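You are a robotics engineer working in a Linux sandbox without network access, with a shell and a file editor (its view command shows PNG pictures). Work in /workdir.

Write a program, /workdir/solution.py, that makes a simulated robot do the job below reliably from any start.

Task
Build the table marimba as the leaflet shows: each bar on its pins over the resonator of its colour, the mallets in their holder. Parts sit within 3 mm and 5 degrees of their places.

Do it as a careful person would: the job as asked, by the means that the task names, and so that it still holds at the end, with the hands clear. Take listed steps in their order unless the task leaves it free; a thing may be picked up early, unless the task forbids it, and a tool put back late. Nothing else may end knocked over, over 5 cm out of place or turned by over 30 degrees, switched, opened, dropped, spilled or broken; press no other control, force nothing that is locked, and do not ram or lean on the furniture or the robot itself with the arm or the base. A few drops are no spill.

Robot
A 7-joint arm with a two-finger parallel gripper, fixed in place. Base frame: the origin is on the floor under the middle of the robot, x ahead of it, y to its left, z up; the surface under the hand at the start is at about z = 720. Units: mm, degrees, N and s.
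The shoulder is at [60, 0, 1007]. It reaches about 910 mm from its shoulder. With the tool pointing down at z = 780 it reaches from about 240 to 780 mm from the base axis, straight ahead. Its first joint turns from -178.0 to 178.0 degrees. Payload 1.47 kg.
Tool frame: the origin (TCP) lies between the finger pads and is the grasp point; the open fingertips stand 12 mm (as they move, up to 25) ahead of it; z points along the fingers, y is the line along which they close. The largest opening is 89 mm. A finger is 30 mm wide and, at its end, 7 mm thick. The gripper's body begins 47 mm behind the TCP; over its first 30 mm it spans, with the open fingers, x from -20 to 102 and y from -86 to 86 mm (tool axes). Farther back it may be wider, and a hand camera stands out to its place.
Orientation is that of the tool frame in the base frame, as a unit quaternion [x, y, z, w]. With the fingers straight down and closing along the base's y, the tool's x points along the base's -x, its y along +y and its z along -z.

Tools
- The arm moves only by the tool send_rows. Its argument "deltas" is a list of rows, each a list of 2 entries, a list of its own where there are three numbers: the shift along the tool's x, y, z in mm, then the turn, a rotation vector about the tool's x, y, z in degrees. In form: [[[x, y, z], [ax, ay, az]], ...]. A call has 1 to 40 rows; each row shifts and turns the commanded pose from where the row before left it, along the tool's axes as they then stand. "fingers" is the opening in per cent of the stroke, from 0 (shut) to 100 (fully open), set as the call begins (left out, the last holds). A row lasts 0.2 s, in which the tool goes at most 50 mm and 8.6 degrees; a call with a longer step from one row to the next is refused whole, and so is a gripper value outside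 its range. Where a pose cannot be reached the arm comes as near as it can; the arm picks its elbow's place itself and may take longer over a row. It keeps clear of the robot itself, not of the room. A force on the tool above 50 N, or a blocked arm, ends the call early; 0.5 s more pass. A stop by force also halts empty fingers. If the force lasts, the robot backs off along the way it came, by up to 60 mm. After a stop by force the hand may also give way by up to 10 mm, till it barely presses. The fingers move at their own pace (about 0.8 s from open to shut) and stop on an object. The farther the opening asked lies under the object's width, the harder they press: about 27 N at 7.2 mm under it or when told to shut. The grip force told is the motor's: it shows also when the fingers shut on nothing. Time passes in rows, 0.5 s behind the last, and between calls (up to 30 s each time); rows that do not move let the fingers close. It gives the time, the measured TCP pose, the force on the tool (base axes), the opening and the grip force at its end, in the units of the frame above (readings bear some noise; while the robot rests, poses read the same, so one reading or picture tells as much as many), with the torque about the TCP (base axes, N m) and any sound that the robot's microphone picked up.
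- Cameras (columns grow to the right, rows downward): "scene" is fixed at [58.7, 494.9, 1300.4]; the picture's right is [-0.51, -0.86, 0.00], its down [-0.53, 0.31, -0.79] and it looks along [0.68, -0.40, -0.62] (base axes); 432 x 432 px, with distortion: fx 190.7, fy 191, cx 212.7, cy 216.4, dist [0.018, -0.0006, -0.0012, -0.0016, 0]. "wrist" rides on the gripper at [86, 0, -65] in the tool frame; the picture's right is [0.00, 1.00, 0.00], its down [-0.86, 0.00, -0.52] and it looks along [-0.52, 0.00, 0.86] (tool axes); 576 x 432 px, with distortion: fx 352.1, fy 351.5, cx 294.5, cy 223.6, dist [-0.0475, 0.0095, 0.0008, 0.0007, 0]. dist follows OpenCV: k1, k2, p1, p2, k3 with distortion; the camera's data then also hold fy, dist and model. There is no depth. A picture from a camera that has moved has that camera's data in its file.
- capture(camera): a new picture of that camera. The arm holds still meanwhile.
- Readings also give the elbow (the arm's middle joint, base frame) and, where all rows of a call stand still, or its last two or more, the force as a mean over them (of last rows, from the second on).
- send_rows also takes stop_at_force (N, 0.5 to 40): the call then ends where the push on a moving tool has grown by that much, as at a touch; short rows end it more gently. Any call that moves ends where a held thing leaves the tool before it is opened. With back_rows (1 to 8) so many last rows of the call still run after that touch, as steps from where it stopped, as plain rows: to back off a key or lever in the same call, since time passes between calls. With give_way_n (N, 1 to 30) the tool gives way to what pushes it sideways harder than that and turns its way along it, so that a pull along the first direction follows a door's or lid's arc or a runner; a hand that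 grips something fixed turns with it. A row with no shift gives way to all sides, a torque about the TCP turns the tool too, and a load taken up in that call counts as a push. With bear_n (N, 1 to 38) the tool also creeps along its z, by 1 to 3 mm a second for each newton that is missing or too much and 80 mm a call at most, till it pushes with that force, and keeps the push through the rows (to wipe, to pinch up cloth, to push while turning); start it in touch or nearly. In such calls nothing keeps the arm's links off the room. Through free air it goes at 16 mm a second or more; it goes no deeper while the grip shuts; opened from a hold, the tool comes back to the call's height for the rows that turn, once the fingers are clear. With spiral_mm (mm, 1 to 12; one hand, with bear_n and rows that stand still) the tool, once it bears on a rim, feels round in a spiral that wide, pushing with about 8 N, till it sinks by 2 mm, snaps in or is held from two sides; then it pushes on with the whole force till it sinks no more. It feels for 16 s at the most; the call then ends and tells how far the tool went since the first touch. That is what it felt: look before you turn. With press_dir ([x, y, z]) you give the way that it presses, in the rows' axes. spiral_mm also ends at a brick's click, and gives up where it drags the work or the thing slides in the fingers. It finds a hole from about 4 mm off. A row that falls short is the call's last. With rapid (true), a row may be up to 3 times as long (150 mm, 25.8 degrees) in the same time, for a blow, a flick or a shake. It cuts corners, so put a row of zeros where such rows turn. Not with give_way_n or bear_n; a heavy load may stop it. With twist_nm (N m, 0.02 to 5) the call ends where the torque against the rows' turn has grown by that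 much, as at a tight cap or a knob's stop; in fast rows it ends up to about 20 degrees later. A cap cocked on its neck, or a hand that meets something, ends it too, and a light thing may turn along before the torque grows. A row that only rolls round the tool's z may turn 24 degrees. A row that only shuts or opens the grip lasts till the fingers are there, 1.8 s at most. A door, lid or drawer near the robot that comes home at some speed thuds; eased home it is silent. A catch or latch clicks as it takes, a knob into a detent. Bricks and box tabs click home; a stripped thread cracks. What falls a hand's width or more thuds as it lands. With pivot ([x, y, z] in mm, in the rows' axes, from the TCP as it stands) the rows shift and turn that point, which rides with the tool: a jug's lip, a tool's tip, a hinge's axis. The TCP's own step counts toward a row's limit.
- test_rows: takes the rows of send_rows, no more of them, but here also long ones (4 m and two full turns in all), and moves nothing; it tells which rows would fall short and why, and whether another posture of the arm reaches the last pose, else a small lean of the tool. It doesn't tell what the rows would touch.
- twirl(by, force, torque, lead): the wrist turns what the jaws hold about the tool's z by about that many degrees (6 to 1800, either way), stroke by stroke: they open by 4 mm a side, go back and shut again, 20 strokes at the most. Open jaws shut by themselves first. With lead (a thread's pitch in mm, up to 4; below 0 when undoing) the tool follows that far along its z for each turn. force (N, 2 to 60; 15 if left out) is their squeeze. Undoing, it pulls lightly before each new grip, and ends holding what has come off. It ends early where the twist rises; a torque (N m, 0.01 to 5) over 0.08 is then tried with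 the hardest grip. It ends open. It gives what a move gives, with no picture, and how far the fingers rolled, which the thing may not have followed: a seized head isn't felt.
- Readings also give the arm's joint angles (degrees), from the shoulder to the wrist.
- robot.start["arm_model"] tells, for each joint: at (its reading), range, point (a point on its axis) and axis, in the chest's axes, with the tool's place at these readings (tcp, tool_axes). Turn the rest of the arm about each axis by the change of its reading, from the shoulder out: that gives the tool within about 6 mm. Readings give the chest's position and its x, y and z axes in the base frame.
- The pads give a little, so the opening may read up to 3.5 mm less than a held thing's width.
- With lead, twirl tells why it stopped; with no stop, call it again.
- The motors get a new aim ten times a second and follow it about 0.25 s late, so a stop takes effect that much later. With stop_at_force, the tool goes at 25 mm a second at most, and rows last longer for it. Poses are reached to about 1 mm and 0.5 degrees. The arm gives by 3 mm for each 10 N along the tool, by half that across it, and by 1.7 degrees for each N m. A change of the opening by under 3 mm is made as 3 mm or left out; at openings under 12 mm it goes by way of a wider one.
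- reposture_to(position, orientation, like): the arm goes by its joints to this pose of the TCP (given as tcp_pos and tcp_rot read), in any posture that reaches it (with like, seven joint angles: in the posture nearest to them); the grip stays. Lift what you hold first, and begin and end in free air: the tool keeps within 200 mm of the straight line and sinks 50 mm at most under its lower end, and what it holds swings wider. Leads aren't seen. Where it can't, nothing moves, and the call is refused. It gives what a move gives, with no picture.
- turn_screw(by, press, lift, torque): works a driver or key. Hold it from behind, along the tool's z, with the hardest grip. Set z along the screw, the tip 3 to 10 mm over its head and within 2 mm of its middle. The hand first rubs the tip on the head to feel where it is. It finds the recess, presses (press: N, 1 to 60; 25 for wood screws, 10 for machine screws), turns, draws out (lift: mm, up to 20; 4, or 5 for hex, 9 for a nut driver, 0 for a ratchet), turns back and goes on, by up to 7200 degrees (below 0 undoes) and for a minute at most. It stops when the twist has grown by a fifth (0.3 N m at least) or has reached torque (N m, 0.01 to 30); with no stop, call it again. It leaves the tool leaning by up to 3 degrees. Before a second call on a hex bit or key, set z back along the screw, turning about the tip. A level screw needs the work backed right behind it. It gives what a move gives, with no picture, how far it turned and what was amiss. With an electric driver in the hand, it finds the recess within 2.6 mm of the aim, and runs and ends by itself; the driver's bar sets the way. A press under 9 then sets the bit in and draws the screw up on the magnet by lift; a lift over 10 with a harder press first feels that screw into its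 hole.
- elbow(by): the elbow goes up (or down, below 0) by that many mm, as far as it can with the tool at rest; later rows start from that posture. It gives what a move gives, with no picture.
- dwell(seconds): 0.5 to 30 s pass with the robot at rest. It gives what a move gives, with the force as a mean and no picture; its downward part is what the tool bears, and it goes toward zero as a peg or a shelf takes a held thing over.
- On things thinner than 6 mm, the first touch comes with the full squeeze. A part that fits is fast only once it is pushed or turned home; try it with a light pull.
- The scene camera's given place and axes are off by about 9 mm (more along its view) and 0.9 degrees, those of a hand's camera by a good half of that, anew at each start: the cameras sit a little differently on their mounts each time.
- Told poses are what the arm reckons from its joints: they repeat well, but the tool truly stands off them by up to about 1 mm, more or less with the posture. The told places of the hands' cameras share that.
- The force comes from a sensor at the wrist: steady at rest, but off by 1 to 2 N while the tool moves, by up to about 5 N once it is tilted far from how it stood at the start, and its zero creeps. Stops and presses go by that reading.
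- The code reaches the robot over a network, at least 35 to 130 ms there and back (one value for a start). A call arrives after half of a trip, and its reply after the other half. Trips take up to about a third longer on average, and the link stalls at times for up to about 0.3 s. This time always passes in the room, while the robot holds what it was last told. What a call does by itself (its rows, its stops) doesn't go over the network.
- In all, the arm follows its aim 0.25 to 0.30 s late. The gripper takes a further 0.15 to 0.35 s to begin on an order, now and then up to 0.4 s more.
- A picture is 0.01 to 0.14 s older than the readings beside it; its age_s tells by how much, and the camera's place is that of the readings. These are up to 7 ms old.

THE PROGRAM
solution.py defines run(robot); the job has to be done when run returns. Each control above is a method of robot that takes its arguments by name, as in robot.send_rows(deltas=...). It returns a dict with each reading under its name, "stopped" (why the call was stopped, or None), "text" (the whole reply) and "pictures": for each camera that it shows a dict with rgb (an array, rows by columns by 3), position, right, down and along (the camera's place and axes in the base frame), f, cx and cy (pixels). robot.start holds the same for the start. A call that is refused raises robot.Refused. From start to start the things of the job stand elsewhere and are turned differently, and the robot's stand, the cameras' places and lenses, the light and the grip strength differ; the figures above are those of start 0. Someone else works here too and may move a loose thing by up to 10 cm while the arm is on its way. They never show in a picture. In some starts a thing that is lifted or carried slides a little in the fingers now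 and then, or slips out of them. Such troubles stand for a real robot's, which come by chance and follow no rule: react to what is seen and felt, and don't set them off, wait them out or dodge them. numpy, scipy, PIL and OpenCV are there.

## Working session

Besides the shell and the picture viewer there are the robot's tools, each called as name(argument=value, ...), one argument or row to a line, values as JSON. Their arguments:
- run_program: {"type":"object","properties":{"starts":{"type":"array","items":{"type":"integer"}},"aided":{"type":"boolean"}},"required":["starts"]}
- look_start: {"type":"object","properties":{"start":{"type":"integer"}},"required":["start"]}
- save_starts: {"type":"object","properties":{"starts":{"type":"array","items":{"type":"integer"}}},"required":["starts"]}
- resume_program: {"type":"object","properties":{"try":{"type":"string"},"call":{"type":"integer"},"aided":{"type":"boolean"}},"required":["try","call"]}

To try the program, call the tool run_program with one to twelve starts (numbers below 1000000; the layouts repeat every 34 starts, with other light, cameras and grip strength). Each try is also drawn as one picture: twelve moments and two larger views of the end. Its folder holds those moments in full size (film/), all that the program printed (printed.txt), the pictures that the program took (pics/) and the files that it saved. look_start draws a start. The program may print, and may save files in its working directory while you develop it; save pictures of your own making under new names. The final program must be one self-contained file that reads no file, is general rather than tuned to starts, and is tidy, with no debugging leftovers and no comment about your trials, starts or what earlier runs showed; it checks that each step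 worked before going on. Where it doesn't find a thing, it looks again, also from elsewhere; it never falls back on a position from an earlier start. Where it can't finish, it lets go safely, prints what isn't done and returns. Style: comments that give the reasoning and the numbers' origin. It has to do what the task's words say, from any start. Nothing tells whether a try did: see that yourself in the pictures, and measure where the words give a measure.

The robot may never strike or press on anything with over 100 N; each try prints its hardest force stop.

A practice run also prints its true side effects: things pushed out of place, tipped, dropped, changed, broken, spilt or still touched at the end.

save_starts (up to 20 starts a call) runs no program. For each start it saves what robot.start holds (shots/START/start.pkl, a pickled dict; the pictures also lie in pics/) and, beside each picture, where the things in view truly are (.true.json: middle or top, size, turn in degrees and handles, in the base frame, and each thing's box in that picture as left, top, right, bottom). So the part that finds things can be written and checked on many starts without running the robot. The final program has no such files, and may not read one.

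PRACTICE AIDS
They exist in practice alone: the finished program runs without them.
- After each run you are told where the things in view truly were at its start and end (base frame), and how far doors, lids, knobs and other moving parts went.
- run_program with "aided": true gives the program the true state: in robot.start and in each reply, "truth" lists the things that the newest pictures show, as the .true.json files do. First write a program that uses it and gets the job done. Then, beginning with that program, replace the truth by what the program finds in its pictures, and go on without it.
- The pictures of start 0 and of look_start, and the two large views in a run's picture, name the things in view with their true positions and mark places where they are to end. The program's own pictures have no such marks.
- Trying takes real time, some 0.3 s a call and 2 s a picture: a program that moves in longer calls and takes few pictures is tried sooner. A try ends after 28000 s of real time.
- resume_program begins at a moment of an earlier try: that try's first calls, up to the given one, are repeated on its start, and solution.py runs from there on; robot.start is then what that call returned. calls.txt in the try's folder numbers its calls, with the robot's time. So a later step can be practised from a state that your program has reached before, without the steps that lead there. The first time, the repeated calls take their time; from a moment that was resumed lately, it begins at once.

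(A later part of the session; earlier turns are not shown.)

```bash
cd /workdir && wc -l src/*.py && cat src/a_geometry.py src/b_shapes.py
```

```text
   156 src/a_geometry.py
   251 src/b_shapes.py
   333 src/c_seeing.py
   203 src/d_finding.py
   181 src/e_arm.py
   178 src/f_grips.py
   599 src/g_job.py
  1901 total
"""Builds the table marimba: resonators, front panel, pin rails, bars, mallets, in the leaflet's order.

Every part is a known solid. Colour says roughly where it is; fitting its edges to the wrist camera's
pictures says where it is to a few tenths of a millimetre, on the table, in the fingers and in its place.
Grips are chosen by trying the hand's shape against everything seen. Parts are lowered by feel.
Units are mm, degrees and N. A pose is a 4 x 4 matrix in the base frame unless said otherwise.
"""
import collections
import itertools

import cv2
import numpy as np
from scipy.spatial.transform import Rotation

# ---------------------------------------------------------------------------------------------- geometry

X, Y, Z = np.eye(3)


def rot(vector):
    """The rotation matrix of a rotation vector in degrees."""
    return cv2.Rodrigues(np.radians(np.asarray(vector, float)))[0]


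def rot_vector(matrix):
    return Rotation.from_matrix(matrix).as_rotvec(degrees=True)


def pose(place=(0, 0, 0), axes=np.eye(3)):
    matrix = np.eye(4)
    matrix[:3, :3], matrix[:3, 3] = axes, place
    return matrix


def turn(vector):
    return pose(axes=rot(vector))


def inverse(matrix):
    return pose(-matrix[:3, :3].T @ matrix[:3, 3], matrix[:3, :3].T)


def apply(matrix, points):
    """Carries points (n, 3) by one pose, or by each of a stack of poses."""
    return np.asarray(points, float) @ np.swapaxes(matrix[..., :3, :3], -1, -2) + (
        matrix[..., None, :3, 3] if matrix.ndim > 2 else matrix[:3, 3])


def nudge(matrix, shift, vector=(0, 0, 0)):
    """The pose shifted, and turned about its own origin, along the base's axes."""
    return pose(matrix[:3, 3] + shift, rot(vector) @ matrix[:3, :3])


def difference(start, end):
    """The shift and the turn, along the base's axes, that nudge start into end."""
    return end[:3, 3] - start[:3, 3], rot_vector(end[:3, :3] @ start[:3, :3].T)


def apart(one, other):
    return tuple(np.linalg.norm(part) for part in difference(one, other))


def unit(vectors):
    return vectors / (np.linalg.norm(vectors, axis=-1, keepdims=True) + 1e-12)


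def angle(one, other):
    return np.degrees(np.arccos(np.clip(unit(one) @ unit(other), -1, 1)))


class Boxes:
    """A set of oriented boxes: what hides things from the camera and what the hand may hit."""

    def __init__(self, middle, axes, half):
        self.middle, self.axes, self.half = middle, axes, half

    @staticmethod
    def of(spans):
        """From rows of (x0, x1, y0, y1, z0, z1)."""
        spans = np.array(spans, float).reshape(-1, 3, 2)
        return Boxes(spans.mean(2), np.tile(np.eye(3), (len(spans), 1, 1)), np.ptp(spans, axis=2) / 2)

    @staticmethod
    def join(sets):
        sets = [Boxes.of([])] + list(sets)
        return Boxes(*(np.concatenate([getattr(s, field) for s in sets]) for field in ("middle", "axes", "half")))

    def at(self, matrix):
        return Boxes(apply(matrix, self.middle), matrix[:3, :3] @ self.axes, self.half)

    def pick(self, which):
        return Boxes(self.middle[which], self.axes[which], self.half[which])

    def grown(self, by):
        return Boxes(self.middle, self.axes, self.half + by)

    def lowest(self, poses):
        """The height of the lowest point, with the set carried to a pose or to each of many."""
        reach = (abs(poses[..., None, 2:3, :3] @ self.axes)[..., 0, :] * self.half).sum(-1)
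        return (apply(poses, self.middle)[..., 2] - reach).min(-1)

    def tops_near(self, point, within):
        """The heights of the boxes that reach within so many mm of a point, seen from above."""
        span = np.einsum("mij,mj->mi", abs(self.axes), self.half)
        return (self.middle + span)[(abs(self.middle - point) < span + within)[:, :2].all(1), 2]

    def hide(self, eye, points):
        """Which points lie behind a box. Boxes are shrunk a little so that none hides its own surface."""
        if not len(points):
            return np.zeros(0, bool)
        rays = points - eye
        way = unit(rays.mean(0))
        to_box = self.middle - eye
        spread = np.arccos(np.clip(unit(rays) @ way, -1, 1)).max()
        size = np.arcsin(np.minimum(np.linalg.norm(self.half, axis=1) / np.linalg.norm(to_box, axis=1), 1))
        near = self.pick((np.arccos(np.clip(unit(to_box) @ way, -1, 1)) < spread + size) | (size > 1.5))
        origin = np.einsum("mi,mij->mj", eye - near.middle, near.axes)[:, None]
        along = rays @ near.axes + 1e-9
        half = near.half[:, None] - 0.3
        one, other = (-half - origin) / along, (half - origin) / along
        enter, leave = np.minimum(one, other).max(2), np.maximum(one, other).min(2)
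        return ((enter < leave) & (enter < 1) & (leave > 0)).any(0)

    def gaps(self, others, poses, far=25.0):
        """For this set carried to each of the poses, the least gap to the others (below 0: overlap).

        The gap is the widest one along the 15 separating axes of two boxes, so it never overstates.
        """
        poses = np.asarray(poses).reshape(-1, 4, 4)
        least = np.full(len(poses), float(far))
        middle = apply(poses, self.middle)
        radius = np.linalg.norm(self.half, axis=1)
        if not len(poses) or not len(others.middle):
            return least
        span = np.einsum("mij,mj->mi", abs(others.axes), others.half) + radius.max() + far
        others = others.pick(((others.middle + span > middle.min((0, 1))) &
                              (others.middle - span < middle.max((0, 1)))).all(1))
        local = np.einsum("nkmi,mij->nkmj", middle[:, :, None] - others.middle, others.axes)
        outside = np.linalg.norm(np.maximum(abs(local) - others.half, 0), axis=3)
        n, k, m = np.nonzero(outside < radius[:, None] + far)
        t, a, b = local[n, k, m], others.half[m], self.half[k]
        r = np.swapaxes(others.axes[m], 1, 2) @ poses[n, :3, :3] @ self.axes[k]
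        size = abs(r)
        gap = np.maximum((abs(t) - a - np.einsum("nij,nj->ni", size, b)).max(1),
                         (abs(np.einsum("ni,nij->nj", t, r)) - b - np.einsum("ni,nij->nj", a, size)).max(1))
        for i, j in itertools.product(range(3), repeat=2):
            i1, i2, j1, j2 = (i + 1) % 3, (i + 2) % 3, (j + 1) % 3, (j + 2) % 3
            length = np.hypot(r[:, i1, j], r[:, i2, j])
            cross = (abs(t[:, i2] * r[:, i1, j] - t[:, i1] * r[:, i2, j])
                     - a[:, i1] * size[:, i2, j] - a[:, i2] * size[:, i1, j]
                     - b[:, j1] * size[:, i, j2] - b[:, j2] * size[:, i, j1])
            gap = np.where(length > 0.01, np.maximum(gap, cross / np.maximum(length, 0.01)), gap)
        np.minimum.at(least, n, gap)
        return least


# ------------------------------------------------------------------------------------------------ shapes
# The kit's sizes are measured, by edge fits to pictures from many sides; they hold to about 0.2 mm.

COLOURS = ["red", "orange", "yellow", "green", "teal", "blue", "purple"]    # the leaflet's order, left to right
PAINTS = COLOURS + ["rosewood", "mahogany", "pale", "felt", "black", "grey", "paper"]


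class Shape:
    """A solid as the camera sees it (edges, painted spots) and as the hand meets it (boxes)."""

    def __init__(self, step):
        self.step = step        # spacing of the sample points on edges
        self.edges = []         # rows: point, tangent, the two faces' normals, 1 if it shows only as an outline
        self.spots = []         # rows: point, normal, index of the paint
        self.boxes = []

    def line(self, start, end, one=Z, other=Z, outline=False):
        start, end = np.array(start, float), np.array(end, float)
        count = max(1, round(np.linalg.norm(end - start) / self.step))
        for share in (np.arange(count) + 1) / (count + 1):
            self.edges.append(np.r_[start + share * (end - start), unit(end - start), one, other, outline])

    def loop(self, corners, normal=Z):
        for start, end in zip(corners, np.roll(corners, -1, 0)):
            self.line(start, end, normal, normal)

    def loft(self, rings, ends=(True, True), smooth=False):
        """The edges of a solid through rings of corners, given from the top down and anticlockwise."""
        rings = np.array(rings, float)
        ahead = np.roll(rings, -1, 1)
        sides = unit(np.cross(rings[1:] + ahead[1:] - rings[:-1] - ahead[:-1], (ahead - rings)[:-1]))
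        faces = [np.tile(Z, (rings.shape[1], 1)), *sides, np.tile(-Z, (rings.shape[1], 1))]
        for level, corner in np.ndindex(rings.shape[:2]):
            last = level == len(rings) - 1
            if (level or ends[0]) and (not last or ends[1]):
                self.line(rings[level, corner], ahead[level, corner],
                          faces[level][corner], faces[level + 1][corner], smooth)
            if not last:
                self.line(rings[level, corner], rings[level + 1, corner],
                          sides[level, corner], sides[level, corner - 1], smooth)

    def block(self, x0, x1, y0, y1, z0, z1, foot=True):
        self.boxes.append((x0, x1, y0, y1, z0, z1))
        self.loft([oblong(x0, x1, y0, y1, z1), oblong(x0, x1, y0, y1, z0)], (True, foot))

    def paint(self, name, xs, ys, zs, normal=Z):
        for point in itertools.product(xs, ys, zs):
            self.spots.append(np.r_[point, normal, PAINTS.index(name)])

    def paint_round(self, name, half, across, zs):
        """Spots on the four sides of a square tube."""
        for side in (1, -1):
            self.paint(name, [side * half], across, zs, side * X)
            self.paint(name, across, [side * half], zs, side * Y)

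    def done(self):
        self.edges, self.spots = np.array(self.edges), np.array(self.spots).reshape(-1, 7)
        self.boxes = Boxes.of(self.boxes)
        self.corners = np.array(list(itertools.product(*zip(self.edges[:, :3].min(0), self.edges[:, :3].max(0)))))
        return self


def oblong(x0, x1, y0, y1, z):
    return np.array([(x0, y0, z), (x1, y0, z), (x1, y1, z), (x0, y1, z)], float)


def square(half, z, y=0):
    return oblong(-half, half, y - half, y + half, z)


def circle(radius, z, x=0, y=0, corners=12):
    way = np.arange(corners) * 2 * np.pi / corners
    return np.c_[x + radius * np.cos(way), y + radius * np.sin(way), np.full(corners, z)]


# The frame's origin is on the table, under its middle hole; x points away from the player and y to the left.
TABLE_Z = 720.0         # as the task says; the fit refines it
TRAY_TOP, RACK_TOP, WALL_TOP, DOWEL_TOP, SLOT_FLOOR, HOLDER_TOP = 9.0, 124.0, 130.0, 141.0, 76.0, 87.0
PITCH = 45.0            # of holes, pins and bars
SLOT_X = -66.0
RAIL_X, RAIL_SLOPE = 40.0, 0.06     # the rails lie at x = +-(40 + 0.06 y)
RAIL_HOLE = 172.3
HOLDER_X, HOLDER_Y, HOLDER_DEPTH = 24.0, -197.0, 30.0


def frame_shape():
    shape = Shape(7)
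    for side in (1, -1):
        inner, outer = side * 165.2, side * 178.8
        shape.boxes.append((-77.7, 77.7, *sorted((inner, outer)), 47, WALL_TOP))
        shape.loft([oblong(-77.7, 77.7, *sorted((inner, outer)), z) for z in (WALL_TOP, 47)], (True, False))
        slot = [(SLOT_X + dx, y, WALL_TOP) for dx, y in ((-3.8, inner), (-3.8, side * 170), (3.8, side * 170),
                                                         (3.8, inner))]
        for start, end in zip(slot, slot[1:]):
            shape.line(start, end)
        for x in (1, -1):
            shape.boxes.append((*sorted((x * 50, x * 78)), *sorted((inner, outer)), TRAY_TOP, 47))
            dowel = x * (RAIL_X + RAIL_SLOPE * side * 172)
            shape.boxes.append((dowel - 3.5, dowel + 3.5, side * 172 - 3.5, side * 172 + 3.5, WALL_TOP, DOWEL_TOP))
            shape.line((x * 24.95, 0, RACK_TOP), (x * 24.95, inner, RACK_TOP), Z, x * X)
        shape.loop(circle(4.5, HOLDER_TOP, side * HOLDER_X, HOLDER_Y))
        shape.paint("mahogany", (-55, -15, 15, 70), [side * 172], [WALL_TOP])
        shape.paint("grey", (-30, 0), (side * 40, side * 90), [TRAY_TOP])
    for hole in range(-3, 4):
        shape.loop(square(13.6, RACK_TOP, hole * PITCH))
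        shape.paint("mahogany", (-19, 19), [hole * PITCH], [RACK_TOP])
    shape.paint("mahogany", [0], np.arange(-2.5, 3) * PITCH, [RACK_TOP])
    shape.boxes += [(-25, 25, -165, 165, RACK_TOP - 7, RACK_TOP), (55, 63, -165, 165, 81, 100)]
    shape.block(-39.8, 39.8, -208, -178.8, 52, HOLDER_TOP)
    return shape.done()


def tray_boxes():
    """The table and the kit's tray, which holds the frame in corner blocks, about the frame's origin."""
    spans = [(-330, 480, -700, 700, -60, 0), (-230, 110, -450, 440, -10, TRAY_TOP),
             (-7, 37, 218, 427, 0, 39), (-7, 37, -392, -238, 0, 39), (-70, 30, -443, -417, 0, 39)]     # stands
    for x in (-88, -173):
        spans += [(x - 4, x + 4, 217, 425, 0, 16), (x - 4, x + 4, -394, -238, 0, 16)]    # ribs under the bars
    for x, y in itertools.product((1, -1), repeat=2):
        spans.append((*sorted((x * 64, x * 86)), *sorted((y * 164, y * 187)), 0, 19))    # corner blocks
        spans.append((*sorted((-124 + x * 3.5, -124 + x * 10)), y * 125 - 16, y * 125 + 6, 0, 24))  # panel's clips
    return Boxes.of(spans)


COLLAR, TAPER = 13.5, 16.0


def resonator_shape(colour):
    """A square tube with a blunt point; the origin is in the middle of the collar's top, whose edges are bevelled."""
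    length = 105 - 8 * COLOURS.index(colour)
    shape = Shape(4.5)
    shape.loft([square(15.7, 0), square(15.7, -COLLAR)])
    shape.loft([square(13, -COLLAR), square(13, TAPER - length), square(4, -length)], (False, True))
    shape.loop(square(10.25, 0))
    shape.boxes = [(-16, 16, -16, 16, -COLLAR, 0), (-13, 13, -13, 13, TAPER - length, -COLLAR),
                   (-8, 8, -8, 8, 7 - length, TAPER - length), (-4, 4, -4, 4, -length, 7 - length)]
    shape.paint(colour, (-13, 13), (-13, 0, 13), [0])
    shape.paint(colour, [0], (-13, 13), [0])
    shape.paint_round(colour, 16, (-11, 0, 11), [-COLLAR / 2])
    shape.paint_round("pale", 13, (-6, 6), np.linspace(-23, 20 - length, 3))
    shape.length, shape.ends = length, np.outer((-COLLAR, TAPER - length), Z)
    return shape.done()


def bar_shape(colour):
    """Lies along x; the origin is its middle."""
    rank = COLOURS.index(colour)
    half, hole = 85.6 - 4.82 * rank, RAIL_X + RAIL_SLOPE * PITCH * (3 - rank)
    shape = Shape(6)
    shape.block(-half, half, -13.9, 13.9, -6, 6)
    for end, side in itertools.product((1, -1), repeat=2):
        shape.loop(circle(3.55, side * 6, end * hole, corners=10), side * Z)
        shape.line((end * 12.5, -14, side * 6), (end * 12.5, 14, side * 6), side * Z, side * Z)
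        shape.paint(colour, [end * 7], (-8, 0, 8), [side * 6], side * Z)
        shape.paint(colour, [end * 7], [side * 14], [0], side * Y)
        shape.paint("rosewood", (end * 21, end * (half - 7)), (-8, 8), [side * 6], side * Z)
        shape.paint("rosewood", (end * 21, end * (half - 7)), [side * 14], [0], side * Y)
    shape.length, shape.ends = 2 * half, np.outer((hole, -hole), X)
    return shape.done()


PIN = 19.0      # how far a pin stands out of its rail


def rail_shape():
    """Lies along x; the origin is the middle of the wood."""
    shape = Shape(8)
    shape.block(-184, 184, -7, 7, -7, 7)
    shape.loop(oblong(-151, 151, -4, 4, 7.6))       # a strip of felt
    for end in (1, -1):
        shape.loop(circle(4.2, 7, end * RAIL_HOLE))
        shape.paint("pale", (end * 160, end * 180), [0], [7])
        shape.paint("pale", np.arange(-160, 161, 40), [end * 7], [0], end * Y)
    for x in np.arange(-3, 4) * PITCH * RAIL_HOLE / 172:
        shape.loft([circle(2.05, z, x, corners=10) for z in (6 + PIN, 7.6)], smooth=True)
        shape.boxes.append((x - 1.4, x + 1.4, -1.4, 1.4, 7, 6 + PIN))
    shape.paint("felt", np.r_[np.arange(-3, 3) * PITCH + 15, np.arange(-3, 3) * PITCH + 30], [0], [7])
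    shape.length, shape.ends = 368, np.outer((RAIL_HOLE, -RAIL_HOLE), X)
    return shape.done()


def panel_shape():
    """Stands along x on its long edge; the origin is its middle. Both faces bear the same inlay."""
    shape = Shape(8)
    shape.block(-168.9, 168.9, -3.05, 3.05, -24, 24)
    for side in (1, -1):
        shape.paint("pale", np.linspace(-160, 160, 12), [0], [side * 24], side * Z)
    shape.length, shape.ends = 338, np.outer((167, -167), X)
    return shape.done()


def mallet_shape():
    """A pointed 7 mm stick under a barrel-shaped head; the origin is the head's middle."""
    shape = Shape(9)
    shape.loft([circle(radius, z, corners=16) for radius, z in
                ((5.2, 11.5), (9.5, 10), (11.9, 6.2), (11.9, -6.5), (9.5, -10))], smooth=True)
    shape.loft([circle(radius, z, corners=16) for radius, z in ((3.5, -12), (3.5, -144.5), (1.5, -147))],
               (False, True), smooth=True)
    shape.boxes = [(-8, 8, -8, 8, -10, 10), (-11, 11, -4.5, 4.5, -6.5, 6.5), (-4.5, 4.5, -11, 11, -6.5, 6.5),
                   (-2.4, 2.4, -2.4, 2.4, -147, -12)]
    shape.paint("black", (-5, 5), (-5, 5), [12])
    shape.paint_round("black", 11.5, [0], (-4, 4))
    shape.paint_round("pale", 3.5, [0], np.linspace(-30, -110, 4))
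    shape.length, shape.ends = 159, np.outer([-118], Z)
    return shape.done()


def leaflet_shape():
    """An A3 sheet on a stand; the origin is the middle of its lower edge and z runs up the sheet."""
    shape = Shape(12)
    shape.loop(np.array([(0, -210, 0), (0, 210, 0), (0, 210, 297), (0, -210, 297)]), -X)
    shape.paint("paper", [0], np.linspace(-200, 200, 15), (4, 75), -X)
    shape.paint("paper", [0], (-206, 206), np.linspace(20, 200, 6), -X)
    shape.boxes = [(0, 60, -212, 212, -5, 300)]
    return shape.done()


LEAFLET_LEAN = 28.5


FRAME, LEAFLET, TRAY, NOTHING = frame_shape(), leaflet_shape(), tray_boxes(), Boxes.of([])
BESIDE_TRAY = Boxes.of([(-330, 400, 465, 700, 0, 100), (-330, 400, -700, -460, 0, 100)])    # other things may lie here


def fingertip(opening):
    """How far the fingertips stand ahead of the TCP: they ride on 55 mm links, from 12 mm when open to 25."""
    return np.sqrt(55 ** 2 - (opening / 2 - 9.04) ** 2) - 29.64


def finger_boxes(opening):
    """Each finger is a 7 mm plate with a narrower backing, a knuckle and a link (tool frame)."""
    tip, spans = fingertip(opening), []
    for side in (1, -1):
        for half, inner, outer, front, back in ((16, 0, 7, 2.5, 38), (13, 0, 7, 0, 2.5), (9, 7, 12.5, 10.5, 42),
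                                                (14, 0, 21, 38, 58), (8, 10, 33, 48, 62), (8, 10, 43, 60, 90)):
            spans.append((-half, half, *sorted((side * (opening / 2 + inner), side * (opening / 2 + outer))),
                          tip - back, tip - front))
    return Boxes.of(spans)


# The palm, the wrist, the box on the palm's back and the camera on its bracket, which slants by 31 degrees.
PALM = Boxes.join([Boxes.of([(-30, 30, -57, 57, -90, -47), (-39, 39, -55, 55, -170, -90),
                             (-50, 50, -58, 58, -310, -170), (-62, -30, -19, 19, -128, -84)]),
                   Boxes.of([(-16, 16, -17, 17, -42, -8), (-78, -16, -8, 8, -37, -22)]).at(
                       pose((86.25, 0, -64.65), rot(-31.12 * Y)))])


def hand_boxes(opening):
    return Boxes.join([finger_boxes(opening), PALM])
```

```bash
cd /workdir && cat src/c_seeing.py
```

```text
# ------------------------------------------------------------------------------------------------ seeing

# The wrist camera's place on the tool, as in the task; its axes are right, down and along.
MOUNT = pose((86.25, 0, -64.65), rot(-31.12 * Y) @ rot(90 * Z))

# Per paint: hue in degrees, its tolerance, the range of saturation and the range of brightness.
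TINTS = {"red": (1, 6, 0.4, 1, 0.28, 1), "orange": (32, 5, 0.45, 1, 0.5, 1), "yellow": (54, 6, 0.4, 1, 0.45, 1),
         "green": (110, 26, 0.25, 1, 0.2, 1), "teal": (176, 14, 0.3, 1, 0.25, 1), "blue": (227, 12, 0.25, 1, 0.18, 1),
         "purple": (288, 18, 0.22, 1, 0.18, 1), "rosewood": (11, 7, 0.25, 0.9, 0.07, 0.78),
         "mahogany": (25, 5, 0.35, 0.7, 0.4, 1), "pale": (44, 14, 0.12, 0.75, 0.3, 1),
         "felt": (2, 7, 0.45, 0.9, 0.35, 0.85), "black": (0, 360, 0, 1, 0, 0.3), "grey": (0, 360, 0, 0.18, 0.3, 1),
         "paper": (0, 360, 0, 0.15, 0.55, 1)}


def facing(points, normals, eye):
    """The cosine between each normal and the way to the eye, or to each of several eyes."""
    distance = np.sqrt((eye ** 2).sum(-1, keepdims=True) - 2 * eye @ points.T + (points ** 2).sum(1))
    return (eye @ normals.T - (points * normals).sum(1)) / distance


def edges_showing(edges, eye):
    """Which edge samples face the eye. A face seen all but edge on blurs its two edges into one: they are left out."""
    one, other = facing(edges[:, :3], edges[:, 6:9], eye), facing(edges[:, :3], edges[:, 9:12], eye)
    sharp = (np.maximum(one, other) > 0.1) & (abs(np.minimum(one, other) - 0.03) > 0.025)
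    return np.where(edges[:, 12] > 0, one * other < 0, sharp)


def spots_showing(spots, eye):
    return facing(spots[:, :3], spots[:, 3:6], eye) > 0.25


def told_pose(data):
    axes = np.c_[data["right"], data["down"], data["along"]]
    return pose(data["position"], Rotation.from_matrix(axes).as_matrix())


class Picture:
    """A picture of the wrist camera. mount is its told pose on the tool, mount_error its true pose in the told one."""

    def __init__(self, data, opening, mount, mount_error):
        self.rgb = np.asarray(data["rgb"], np.float32)
        self.focal = np.array([data["f"], data.get("fy", data["f"])])
        self.centre = np.array([data["cx"], data["cy"]])
        self.dist = np.array(data.get("dist", np.zeros(5)), float)
        self.size = np.array(self.rgb.shape[1::-1])
        self.told = told_pose(data)
        self.tool = self.told @ inverse(mount)
        self.camera = self.told @ mount_error
        self.fingers = finger_boxes(opening).grown(0.8).at(self.tool)
        self._paints = self._slopes = None

    @property
    def eye(self):
        return self.camera[:3, 3]

    def project(self, points):
        """Pixels of points, and which of them lie in the picture."""
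        x, y, depth = (self.camera[:3, :3].T @ (points - self.eye).reshape(-1, 3).T).astype(np.float32)
        x, y = x / np.maximum(depth, 1), y / np.maximum(depth, 1)
        k1, k2, p1, p2, k3, fx, fy, cx, cy = np.r_[self.dist, self.focal, self.centre].tolist()
        r2 = np.minimum(x * x + y * y, 2)
        gain = 1 + r2 * (k1 + r2 * (k2 + r2 * k3)) + 2 * p1 * y + 2 * p2 * x
        column, row = (x * gain + p2 * r2) * fx + cx, (y * gain + p1 * r2) * fy + cy
        inside = (depth > 20) & (column > 3) & (row > 3) & (column < self.size[0] - 4) & (row < self.size[1] - 4)
        return np.c_[column, row].reshape(*points.shape[:-1], 2), inside.reshape(points.shape[:-1])

    def rays(self, pixels):
        matrix = np.array([[self.focal[0], 0, self.centre[0]], [0, self.focal[1], self.centre[1]], [0, 0, 1]])
        flat = cv2.undistortPoints(np.asarray(pixels, float).reshape(-1, 1, 2), matrix, self.dist)[:, 0]
        return unit(np.c_[flat, np.ones(len(flat))] @ self.camera[:3, :3].T)

    def sees(self, points, boxes):
        return self.project(points)[1] & ~Boxes.join([boxes, self.fingers]).hide(self.eye, points)

    def clear_down_to(self, height, boxes):
        """The pixels through which the camera sees down to a height, worked out on an 8 pixel grid."""
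        columns, rows = np.meshgrid(*(np.arange(4, size, 8) for size in self.size))
        rays = self.rays(np.c_[columns.ravel(), rows.ravel()])
        ends = self.eye + rays * np.clip((height - self.eye[2]) / np.minimum(rays[:, 2:], -0.1), 1, None)
        clear = ~Boxes.join([boxes, self.fingers]).hide(self.eye, ends).reshape(columns.shape)
        return cv2.resize(clear.astype(np.uint8), tuple(self.size), interpolation=cv2.INTER_NEAREST) > 0

    @property
    def paints(self):
        """Per paint, a map of how well each pixel agrees with it, from 0 to 1."""
        if self._paints is None:
            hue, saturation, value = cv2.split(cv2.cvtColor(cv2.GaussianBlur(self.rgb / 255, (0, 0), 0.8),
                                                            cv2.COLOR_RGB2HSV))
            maps = []
            for name in PAINTS:
                middle, width, s0, s1, v0, v1 = TINTS[name]
                off = np.maximum(abs((hue - middle + 180) % 360 - 180) - width, 0) / 3
                if name == "orange":        # shade turns it towards red, and glare towards yellow
                    off[(saturation > 0.72) & (value > 0.45) & (hue > 19) & (hue < middle)] = 0
                    off[(value > 0.985) & (hue > middle) & (hue < 53)] = 0
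                off += (np.maximum(np.where(value > 0.985, s0 / 2, s0) - saturation, 0) +
                        np.maximum(saturation - s1, 0)) / 0.1
                off += (np.maximum(v0 - value, 0) + np.maximum(value - v1, 0)) / 0.1
                maps.append(np.exp(-off * off).astype(np.float16))
            self._paints = np.array(maps)
        return self._paints

    @property
    def slopes(self):
        """Per direction (8 of them), a map of how much the colour steps that way within about 3 pixels."""
        if self._slopes is None:
            soft = cv2.GaussianBlur(self.rgb, (0, 0), 1.0)
            across, down = (cv2.Sobel(soft, cv2.CV_32F, *order, scale=1 / 8) for order in ((1, 0), (0, 1)))
            xx, xy, yy = ((one * other).sum(2) for one, other in ((across, across), (across, down), (down, down)))
            strength = np.minimum(np.sqrt(xx + yy) / 16, 1)
            way = np.arctan2(2 * xy, xx - yy) / 2
            self._slopes = np.array([cv2.GaussianBlur(cv2.dilate(strength * np.cos(way - np.pi * k / 8) ** 8,
                                                                 np.ones((3, 3))), (0, 0), 1.5)
                                     for k in range(8)], np.float16)
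        return self._slopes

    def edge_points(self, edges, at, boxes):
        """Of a shape's edge samples, those in sight: their index, pixel and normal in the picture."""
        points = apply(at, edges[:, :3])
        index = np.nonzero(edges_showing(edges, apply(inverse(at), self.eye)))[0]
        index = index[self.sees(points[index], boxes)]
        pixels = self.project(points[index])[0]
        tangents = unit(self.project(points[index] + edges[index, 3:6] @ at[:3, :3].T)[0] - pixels)
        return index, pixels, tangents[:, ::-1] * (1, -1)

    def find_edges(self, pixels, normals, reach):
        """Along each normal, the offset to the best colour step within reach pixels (nan if there is none)."""
        if not len(pixels):
            return np.zeros(0)
        steps = np.arange(-reach - 1, reach + 1.01, 0.5)
        line = pixels[:, None] + steps[:, None] * normals[:, None]
        aside = normals[:, None, ::-1] * (1, -1)
        profile = sum(cv2.remap(self.rgb, (line + k * aside).astype(np.float32), None, cv2.INTER_CUBIC,
                                borderMode=cv2.BORDER_REPLICATE) for k in (-1, 0, 1)) / 3
        # Steps are taken relative to the brightness, so that edges in shade count as well.
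        slope = np.linalg.norm(profile[:, 2:] - profile[:, :-2], axis=2)
        contrast = slope[:, 1:-1] / (0.35 + profile[:, 2:-2].max(2) / 255)
        peak = (slope[:, 1:-1] >= slope[:, 2:]) & (slope[:, 1:-1] >= slope[:, :-2]) & (contrast > 9)
        merit = peak * np.minimum(contrast, 40) * np.exp(-(steps[2:-2] / reach) ** 2)
        rows, best = np.arange(len(pixels)), merit.argmax(1)
        before, top, after = (slope[rows, best + k] for k in range(3))
        offset = steps[best + 2] + 0.25 * (before - after) / np.minimum(before - 2 * top + after, -1e-6)
        return np.where(merit.max(1) > 0, offset, np.nan)

    def measure(self, shape, at, boxes, reach):
        """Edge samples found in the picture: their places, how far off each is (pixels), and how that
        changes as the point moves (pixels per mm, base axes)."""
        index, pixels, normals = self.edge_points(shape.edges, at, boxes)
        offset = self.find_edges(pixels, normals, reach)
        found = np.isfinite(offset)
        points = apply(at, shape.edges[index[found], :3])
        local = (points - self.eye) @ self.camera[:3, :3]
        scaled = normals[found] * self.focal / local[:, 2:]
        change = np.c_[scaled, -(scaled * local[:, :2]).sum(1) / local[:, 2]] @ self.camera[:3, :3].T
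        return points, offset[found], change


def pose_rows(points, change, origin, axes=np.eye(3)):
    """How edge offsets change with a shift (mm) and a turn (degrees) about origin, both along axes."""
    return np.c_[change @ axes, np.radians(np.cross(points - origin, change)) @ axes]


def robust_step(rows, offsets, reach, stiffness, pull):
    """A Gauss-Newton step that heeds outliers little; a prior of that stiffness pulls it towards pull."""
    step = np.zeros(rows.shape[1])
    for scale in (0.7, 0.4, 0.25):
        weight = 1 / (1 + ((offsets - rows @ step) / (scale * reach)) ** 2)
        step = np.linalg.solve(rows.T @ (rows * weight[:, None]) + np.diag(stiffness),
                               rows.T @ (weight * offsets) + stiffness * pull)
    return step


LOOSE = (8, 8, 8, 10, 10, 10)               # how far a pose may stray from its guess: mm along, degrees about
LEVEL = (8, 8, 2, 0.05, 0.05, 5)            # the same for a thing that stands on the table
FINE = (3, 2, 2)                            # search widths in pixels, one per round, from a good guess
WIDE = (7, 6, 4, 4, 3, 2, 2)


def fit(shape, guess, pictures, boxes, reaches=WIDE, play=LOOSE, axes=np.eye(3)):
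    """Moves a shape till its edges lie on those of the pictures."""
    at = guess
    for reach in reaches:
        hiding = Boxes.join([boxes, shape.boxes.at(at)])
        points, offsets, change = (np.concatenate(part) for part in
                                   zip(*(picture.measure(shape, at, hiding, reach) for picture in pictures)))
        pull = (np.array(difference(at, guess)) @ axes).ravel()
        step = robust_step(pose_rows(points, change, at[:3, 3], axes), offsets, reach,
                           1 / np.square(play, dtype=float), pull)
        at = nudge(at, axes @ step[:3], axes @ step[3:])
    return at


class Match:
    """How well pictures bear out a shape at a pose: shares of its edges and paints that are found."""

    def __init__(self, shape, at, pictures, boxes, within=1.0):
        hiding = Boxes.join([boxes, shape.boxes.at(at)])
        hits, edges, agreement, names = [], [], [], []
        points = apply(at, shape.spots[:, :3])
        for picture in pictures:
            index, pixels, normals = picture.edge_points(shape.edges, at, hiding)
            hits.append(np.nan_to_num(abs(picture.find_edges(pixels, normals, 2)), nan=9) < within)
            edges.append(shape.edges[index])
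            showing = spots_showing(shape.spots, apply(inverse(at), picture.eye))
            index = np.nonzero(showing & picture.sees(points, hiding))[0]
            column, row = np.rint(picture.project(points[index])[0]).astype(int).T
            names.append(shape.spots[index, 6].astype(int))
            agreement.append(picture.paints[names[-1], row, column].astype(float))
        hits, edges, agreement, names = (np.concatenate(part) for part in (hits, edges, agreement, names))
        self.count = len(hits)
        self.edges = hits.sum() / (len(hits) + 4)
        # A part that is long in x fits nearly as well when slid along itself; only the edges across its ends tell.
        across_ends = (abs(edges[:, 0]) > shape.corners[-1, 0] - 18) & (abs(edges[:, 3]) < 0.9)
        self.ends = hits[across_ends].sum() / (across_ends.sum() + 3)
        # The shape's first paint is the one that tells it from others; out of sight, it counts as doubtful.
        shares = [agreement[names == name].mean() for name in set(names) if (names == name).sum() > 2]
        self.paint = min(shares + [1.0 if (names == shape.spots[0, 6]).sum() > 2 else 0.2])
        self.score = self.edges + 0.4 * self.paint
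        # A thing that is there shows over two thirds of its edges; by chance, up to about half are found.
        self.good = self.score > 0.92 and self.paint > 0.15
        # Shade and glare can spoil any colour. To confirm a part that is known to be there, its edges will do.
        self.confirms = self.good or (self.edges > 0.85 and self.count > 50)


class Search:
    """A quick and forgiving Match for many poses at once, all of them about the given height."""

    def __init__(self, shape, pictures, boxes, height):
        self.shape, self.pictures, self.boxes = shape, pictures, boxes
        samples = 200 if shape.edges[:, 12].all() else 80       # of a round thing's edges few show at a time
        self.edges = shape.edges[np.random.default_rng(0).permutation(len(shape.edges))[:samples]]
        self.clear = [picture.clear_down_to(height + 35, boxes) for picture in pictures]

    def scores(self, poses):
        if len(poses) > 2000:
            return np.concatenate([self.scores(poses[k:k + 2000]) for k in range(0, len(poses), 2000)])
        edges, spots, sums = self.edges, self.shape.spots, np.zeros((4, len(poses)))
        for picture, clear in zip(self.pictures, self.clear):
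            eyes = np.einsum("ni,nij->nj", picture.eye - poses[:, :3, 3], poses[:, :3, :3])

            def look(points, showing):
                pixels, inside = picture.project(apply(poses, points))
                column, row = np.moveaxis(np.rint(pixels * inside[..., None]).astype(int), -1, 0)
                return pixels, row, column, showing & inside & clear[row, column]

            pixels, row, column, seen = look(edges[:, :3], edges_showing(edges, eyes))
            tangent = picture.project(apply(poses, edges[:, :3] + edges[:, 3:6]))[0] - pixels
            way = np.rint(np.arctan2(tangent[..., 0], -tangent[..., 1]) * 8 / np.pi).astype(int) % 8
            sums[:2] += (picture.slopes[way, row, column] * seen).sum(1, dtype=float), seen.sum(1)
            _, row, column, seen = look(spots[:, :3], spots_showing(spots, eyes))
            sums[2:] += (picture.paints[spots[:, 6].astype(int), row, column] * seen).sum(1, dtype=float), seen.sum(1)
        return sums[0] / (sums[1] + 8) + sums[2] / (sums[3] + 4)

    def best(self, poses, spread=(4, 4, 4, 6, 6, 6), keep=5):
        """The best few of the guesses that differ, each bettered by random trials (spread: mm, degrees)."""
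        corners = apply(poses, self.shape.corners)
        scores, chosen = self.scores(poses), []
        while len(chosen) < keep and scores.max() > 0:
            chosen.append(scores.argmax())
            scores[np.linalg.norm(corners - corners[chosen[-1]], axis=2).max(1) < 15] = 0
        poses, random = poses[chosen or [0]], np.random.default_rng(0)
        for scale in (1, 1, 0.6, 0.35):
            steps = random.normal(size=(60, 6)) * spread * scale
            steps[0] = 0
            trials = np.repeat(poses[:, None], len(steps), 1)
            trials[..., :3, :3] = Rotation.from_rotvec(steps[:, 3:], degrees=True).as_matrix() @ trials[..., :3, :3]
            trials[..., :3, 3] += steps[:, :3]
            scores = self.scores(trials.reshape(-1, 4, 4)).reshape(len(poses), -1)
            poses = trials[np.arange(len(poses)), scores.argmax(1)]
        return poses[np.argsort(-scores.max(1))], -np.sort(-scores.max(1))


def spread_over(places, turns):
    """Every one of the places with every one of the rotation matrices."""
    poses = np.tile(np.eye(4), (len(places), len(turns), 1, 1))
    poses[..., :3, :3], poses[..., :3, 3] = np.array(turns), np.array(places)[:, None]
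    return poses.reshape(-1, 4, 4)


def lattice(*values):
    return np.array(list(itertools.product(*values)), float)


def find_frame(picture, near, reach, yaws):
    """The frame's pose as one picture has it, looked for within reach of a pose, and its Match."""
    steps = np.arange(-reach, reach + 1, 4.0)
    search = Search(FRAME, [picture], NOTHING, TABLE_Z + RACK_TOP)
    guesses = spread_over(near[:3, 3] + lattice(steps, steps, [0]), [rot(yaw * Z) @ near[:3, :3] for yaw in yaws])
    fits = [fit(FRAME, guess, [picture], NOTHING, play=(10, 10, 10, 0.7, 0.7, 2))
            for guess in search.best(guesses, (3, 3, 5, 0, 0, 1), keep=3)[0]]
    return max(((at, Match(FRAME, at, [picture], NOTHING)) for at in fits), key=lambda pair: pair[1].score)


def calibrate(at, pictures):
    """Fits the frame's pose and the camera's seat on its mount together, to pictures from several sides.

    Each told camera pose may be off by itself too, by up to a millimetre. The mount is off by about 5 mm
    and half a degree, as the task says: too far for the edge search, so each picture is first lined up
    with the frame by itself. Gives the pose and the mount's error, or None.
    """
    used, own, mount_error = [], [], np.eye(4)
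    for picture in pictures:
        picture.camera = picture.told
        seen_at, match = find_frame(picture, at, 24, [0])
        if match.edges > 0.75 and match.count > 80:
            error = inverse(picture.told) @ at @ inverse(seen_at) @ picture.told
            used.append(picture)
            own.append(np.r_[error[:3, 3], rot_vector(error[:3, :3])])
    if len(used) < 3:
        return None
    own = np.array(own)
    play = np.r_[20, 20, 5, 0.05, 0.05, 5, 8, 8, 8, 1, 1, 1, np.tile([0.4] * 3 + [0.07] * 3, len(used))]
    for reach in (4, 4, 3, 3, 2, 2):
        rows, offsets = [], []
        for k, picture in enumerate(used):
            picture.camera = picture.told @ pose(own[k, :3], rot(own[k, 3:])) @ mount_error
            points, offset, change = picture.measure(FRAME, at, FRAME.boxes.at(at), reach)
            row = np.zeros((len(points), len(play)))
            row[:, :6] = pose_rows(points, change, at[:3, 3])
            row[:, 6:12] = row[:, 12 + 6 * k:18 + 6 * k] = -pose_rows(points, change, picture.eye,
                                                                      picture.camera[:3, :3])
            rows.append(row)
            offsets.append(offset)
        pull = -np.r_[0, 0, at[2, 3] - TABLE_Z, rot_vector(at[:3, :3])[:2], 0,
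                      mount_error[:3, 3], rot_vector(mount_error[:3, :3]), own.ravel()]
        step = robust_step(np.vstack(rows), np.concatenate(offsets), reach, 1 / play ** 2, pull)
        at = nudge(at, step[:3], step[3:6])
        mount_error = mount_error @ pose(step[6:9], rot(step[9:12]))
        own += step[12:].reshape(-1, 6)
    for picture in pictures:
        if picture not in used:
            picture.camera = picture.told @ mount_error
    return (at, mount_error) if Match(FRAME, at, used, NOTHING).edges > 0.8 else None
```

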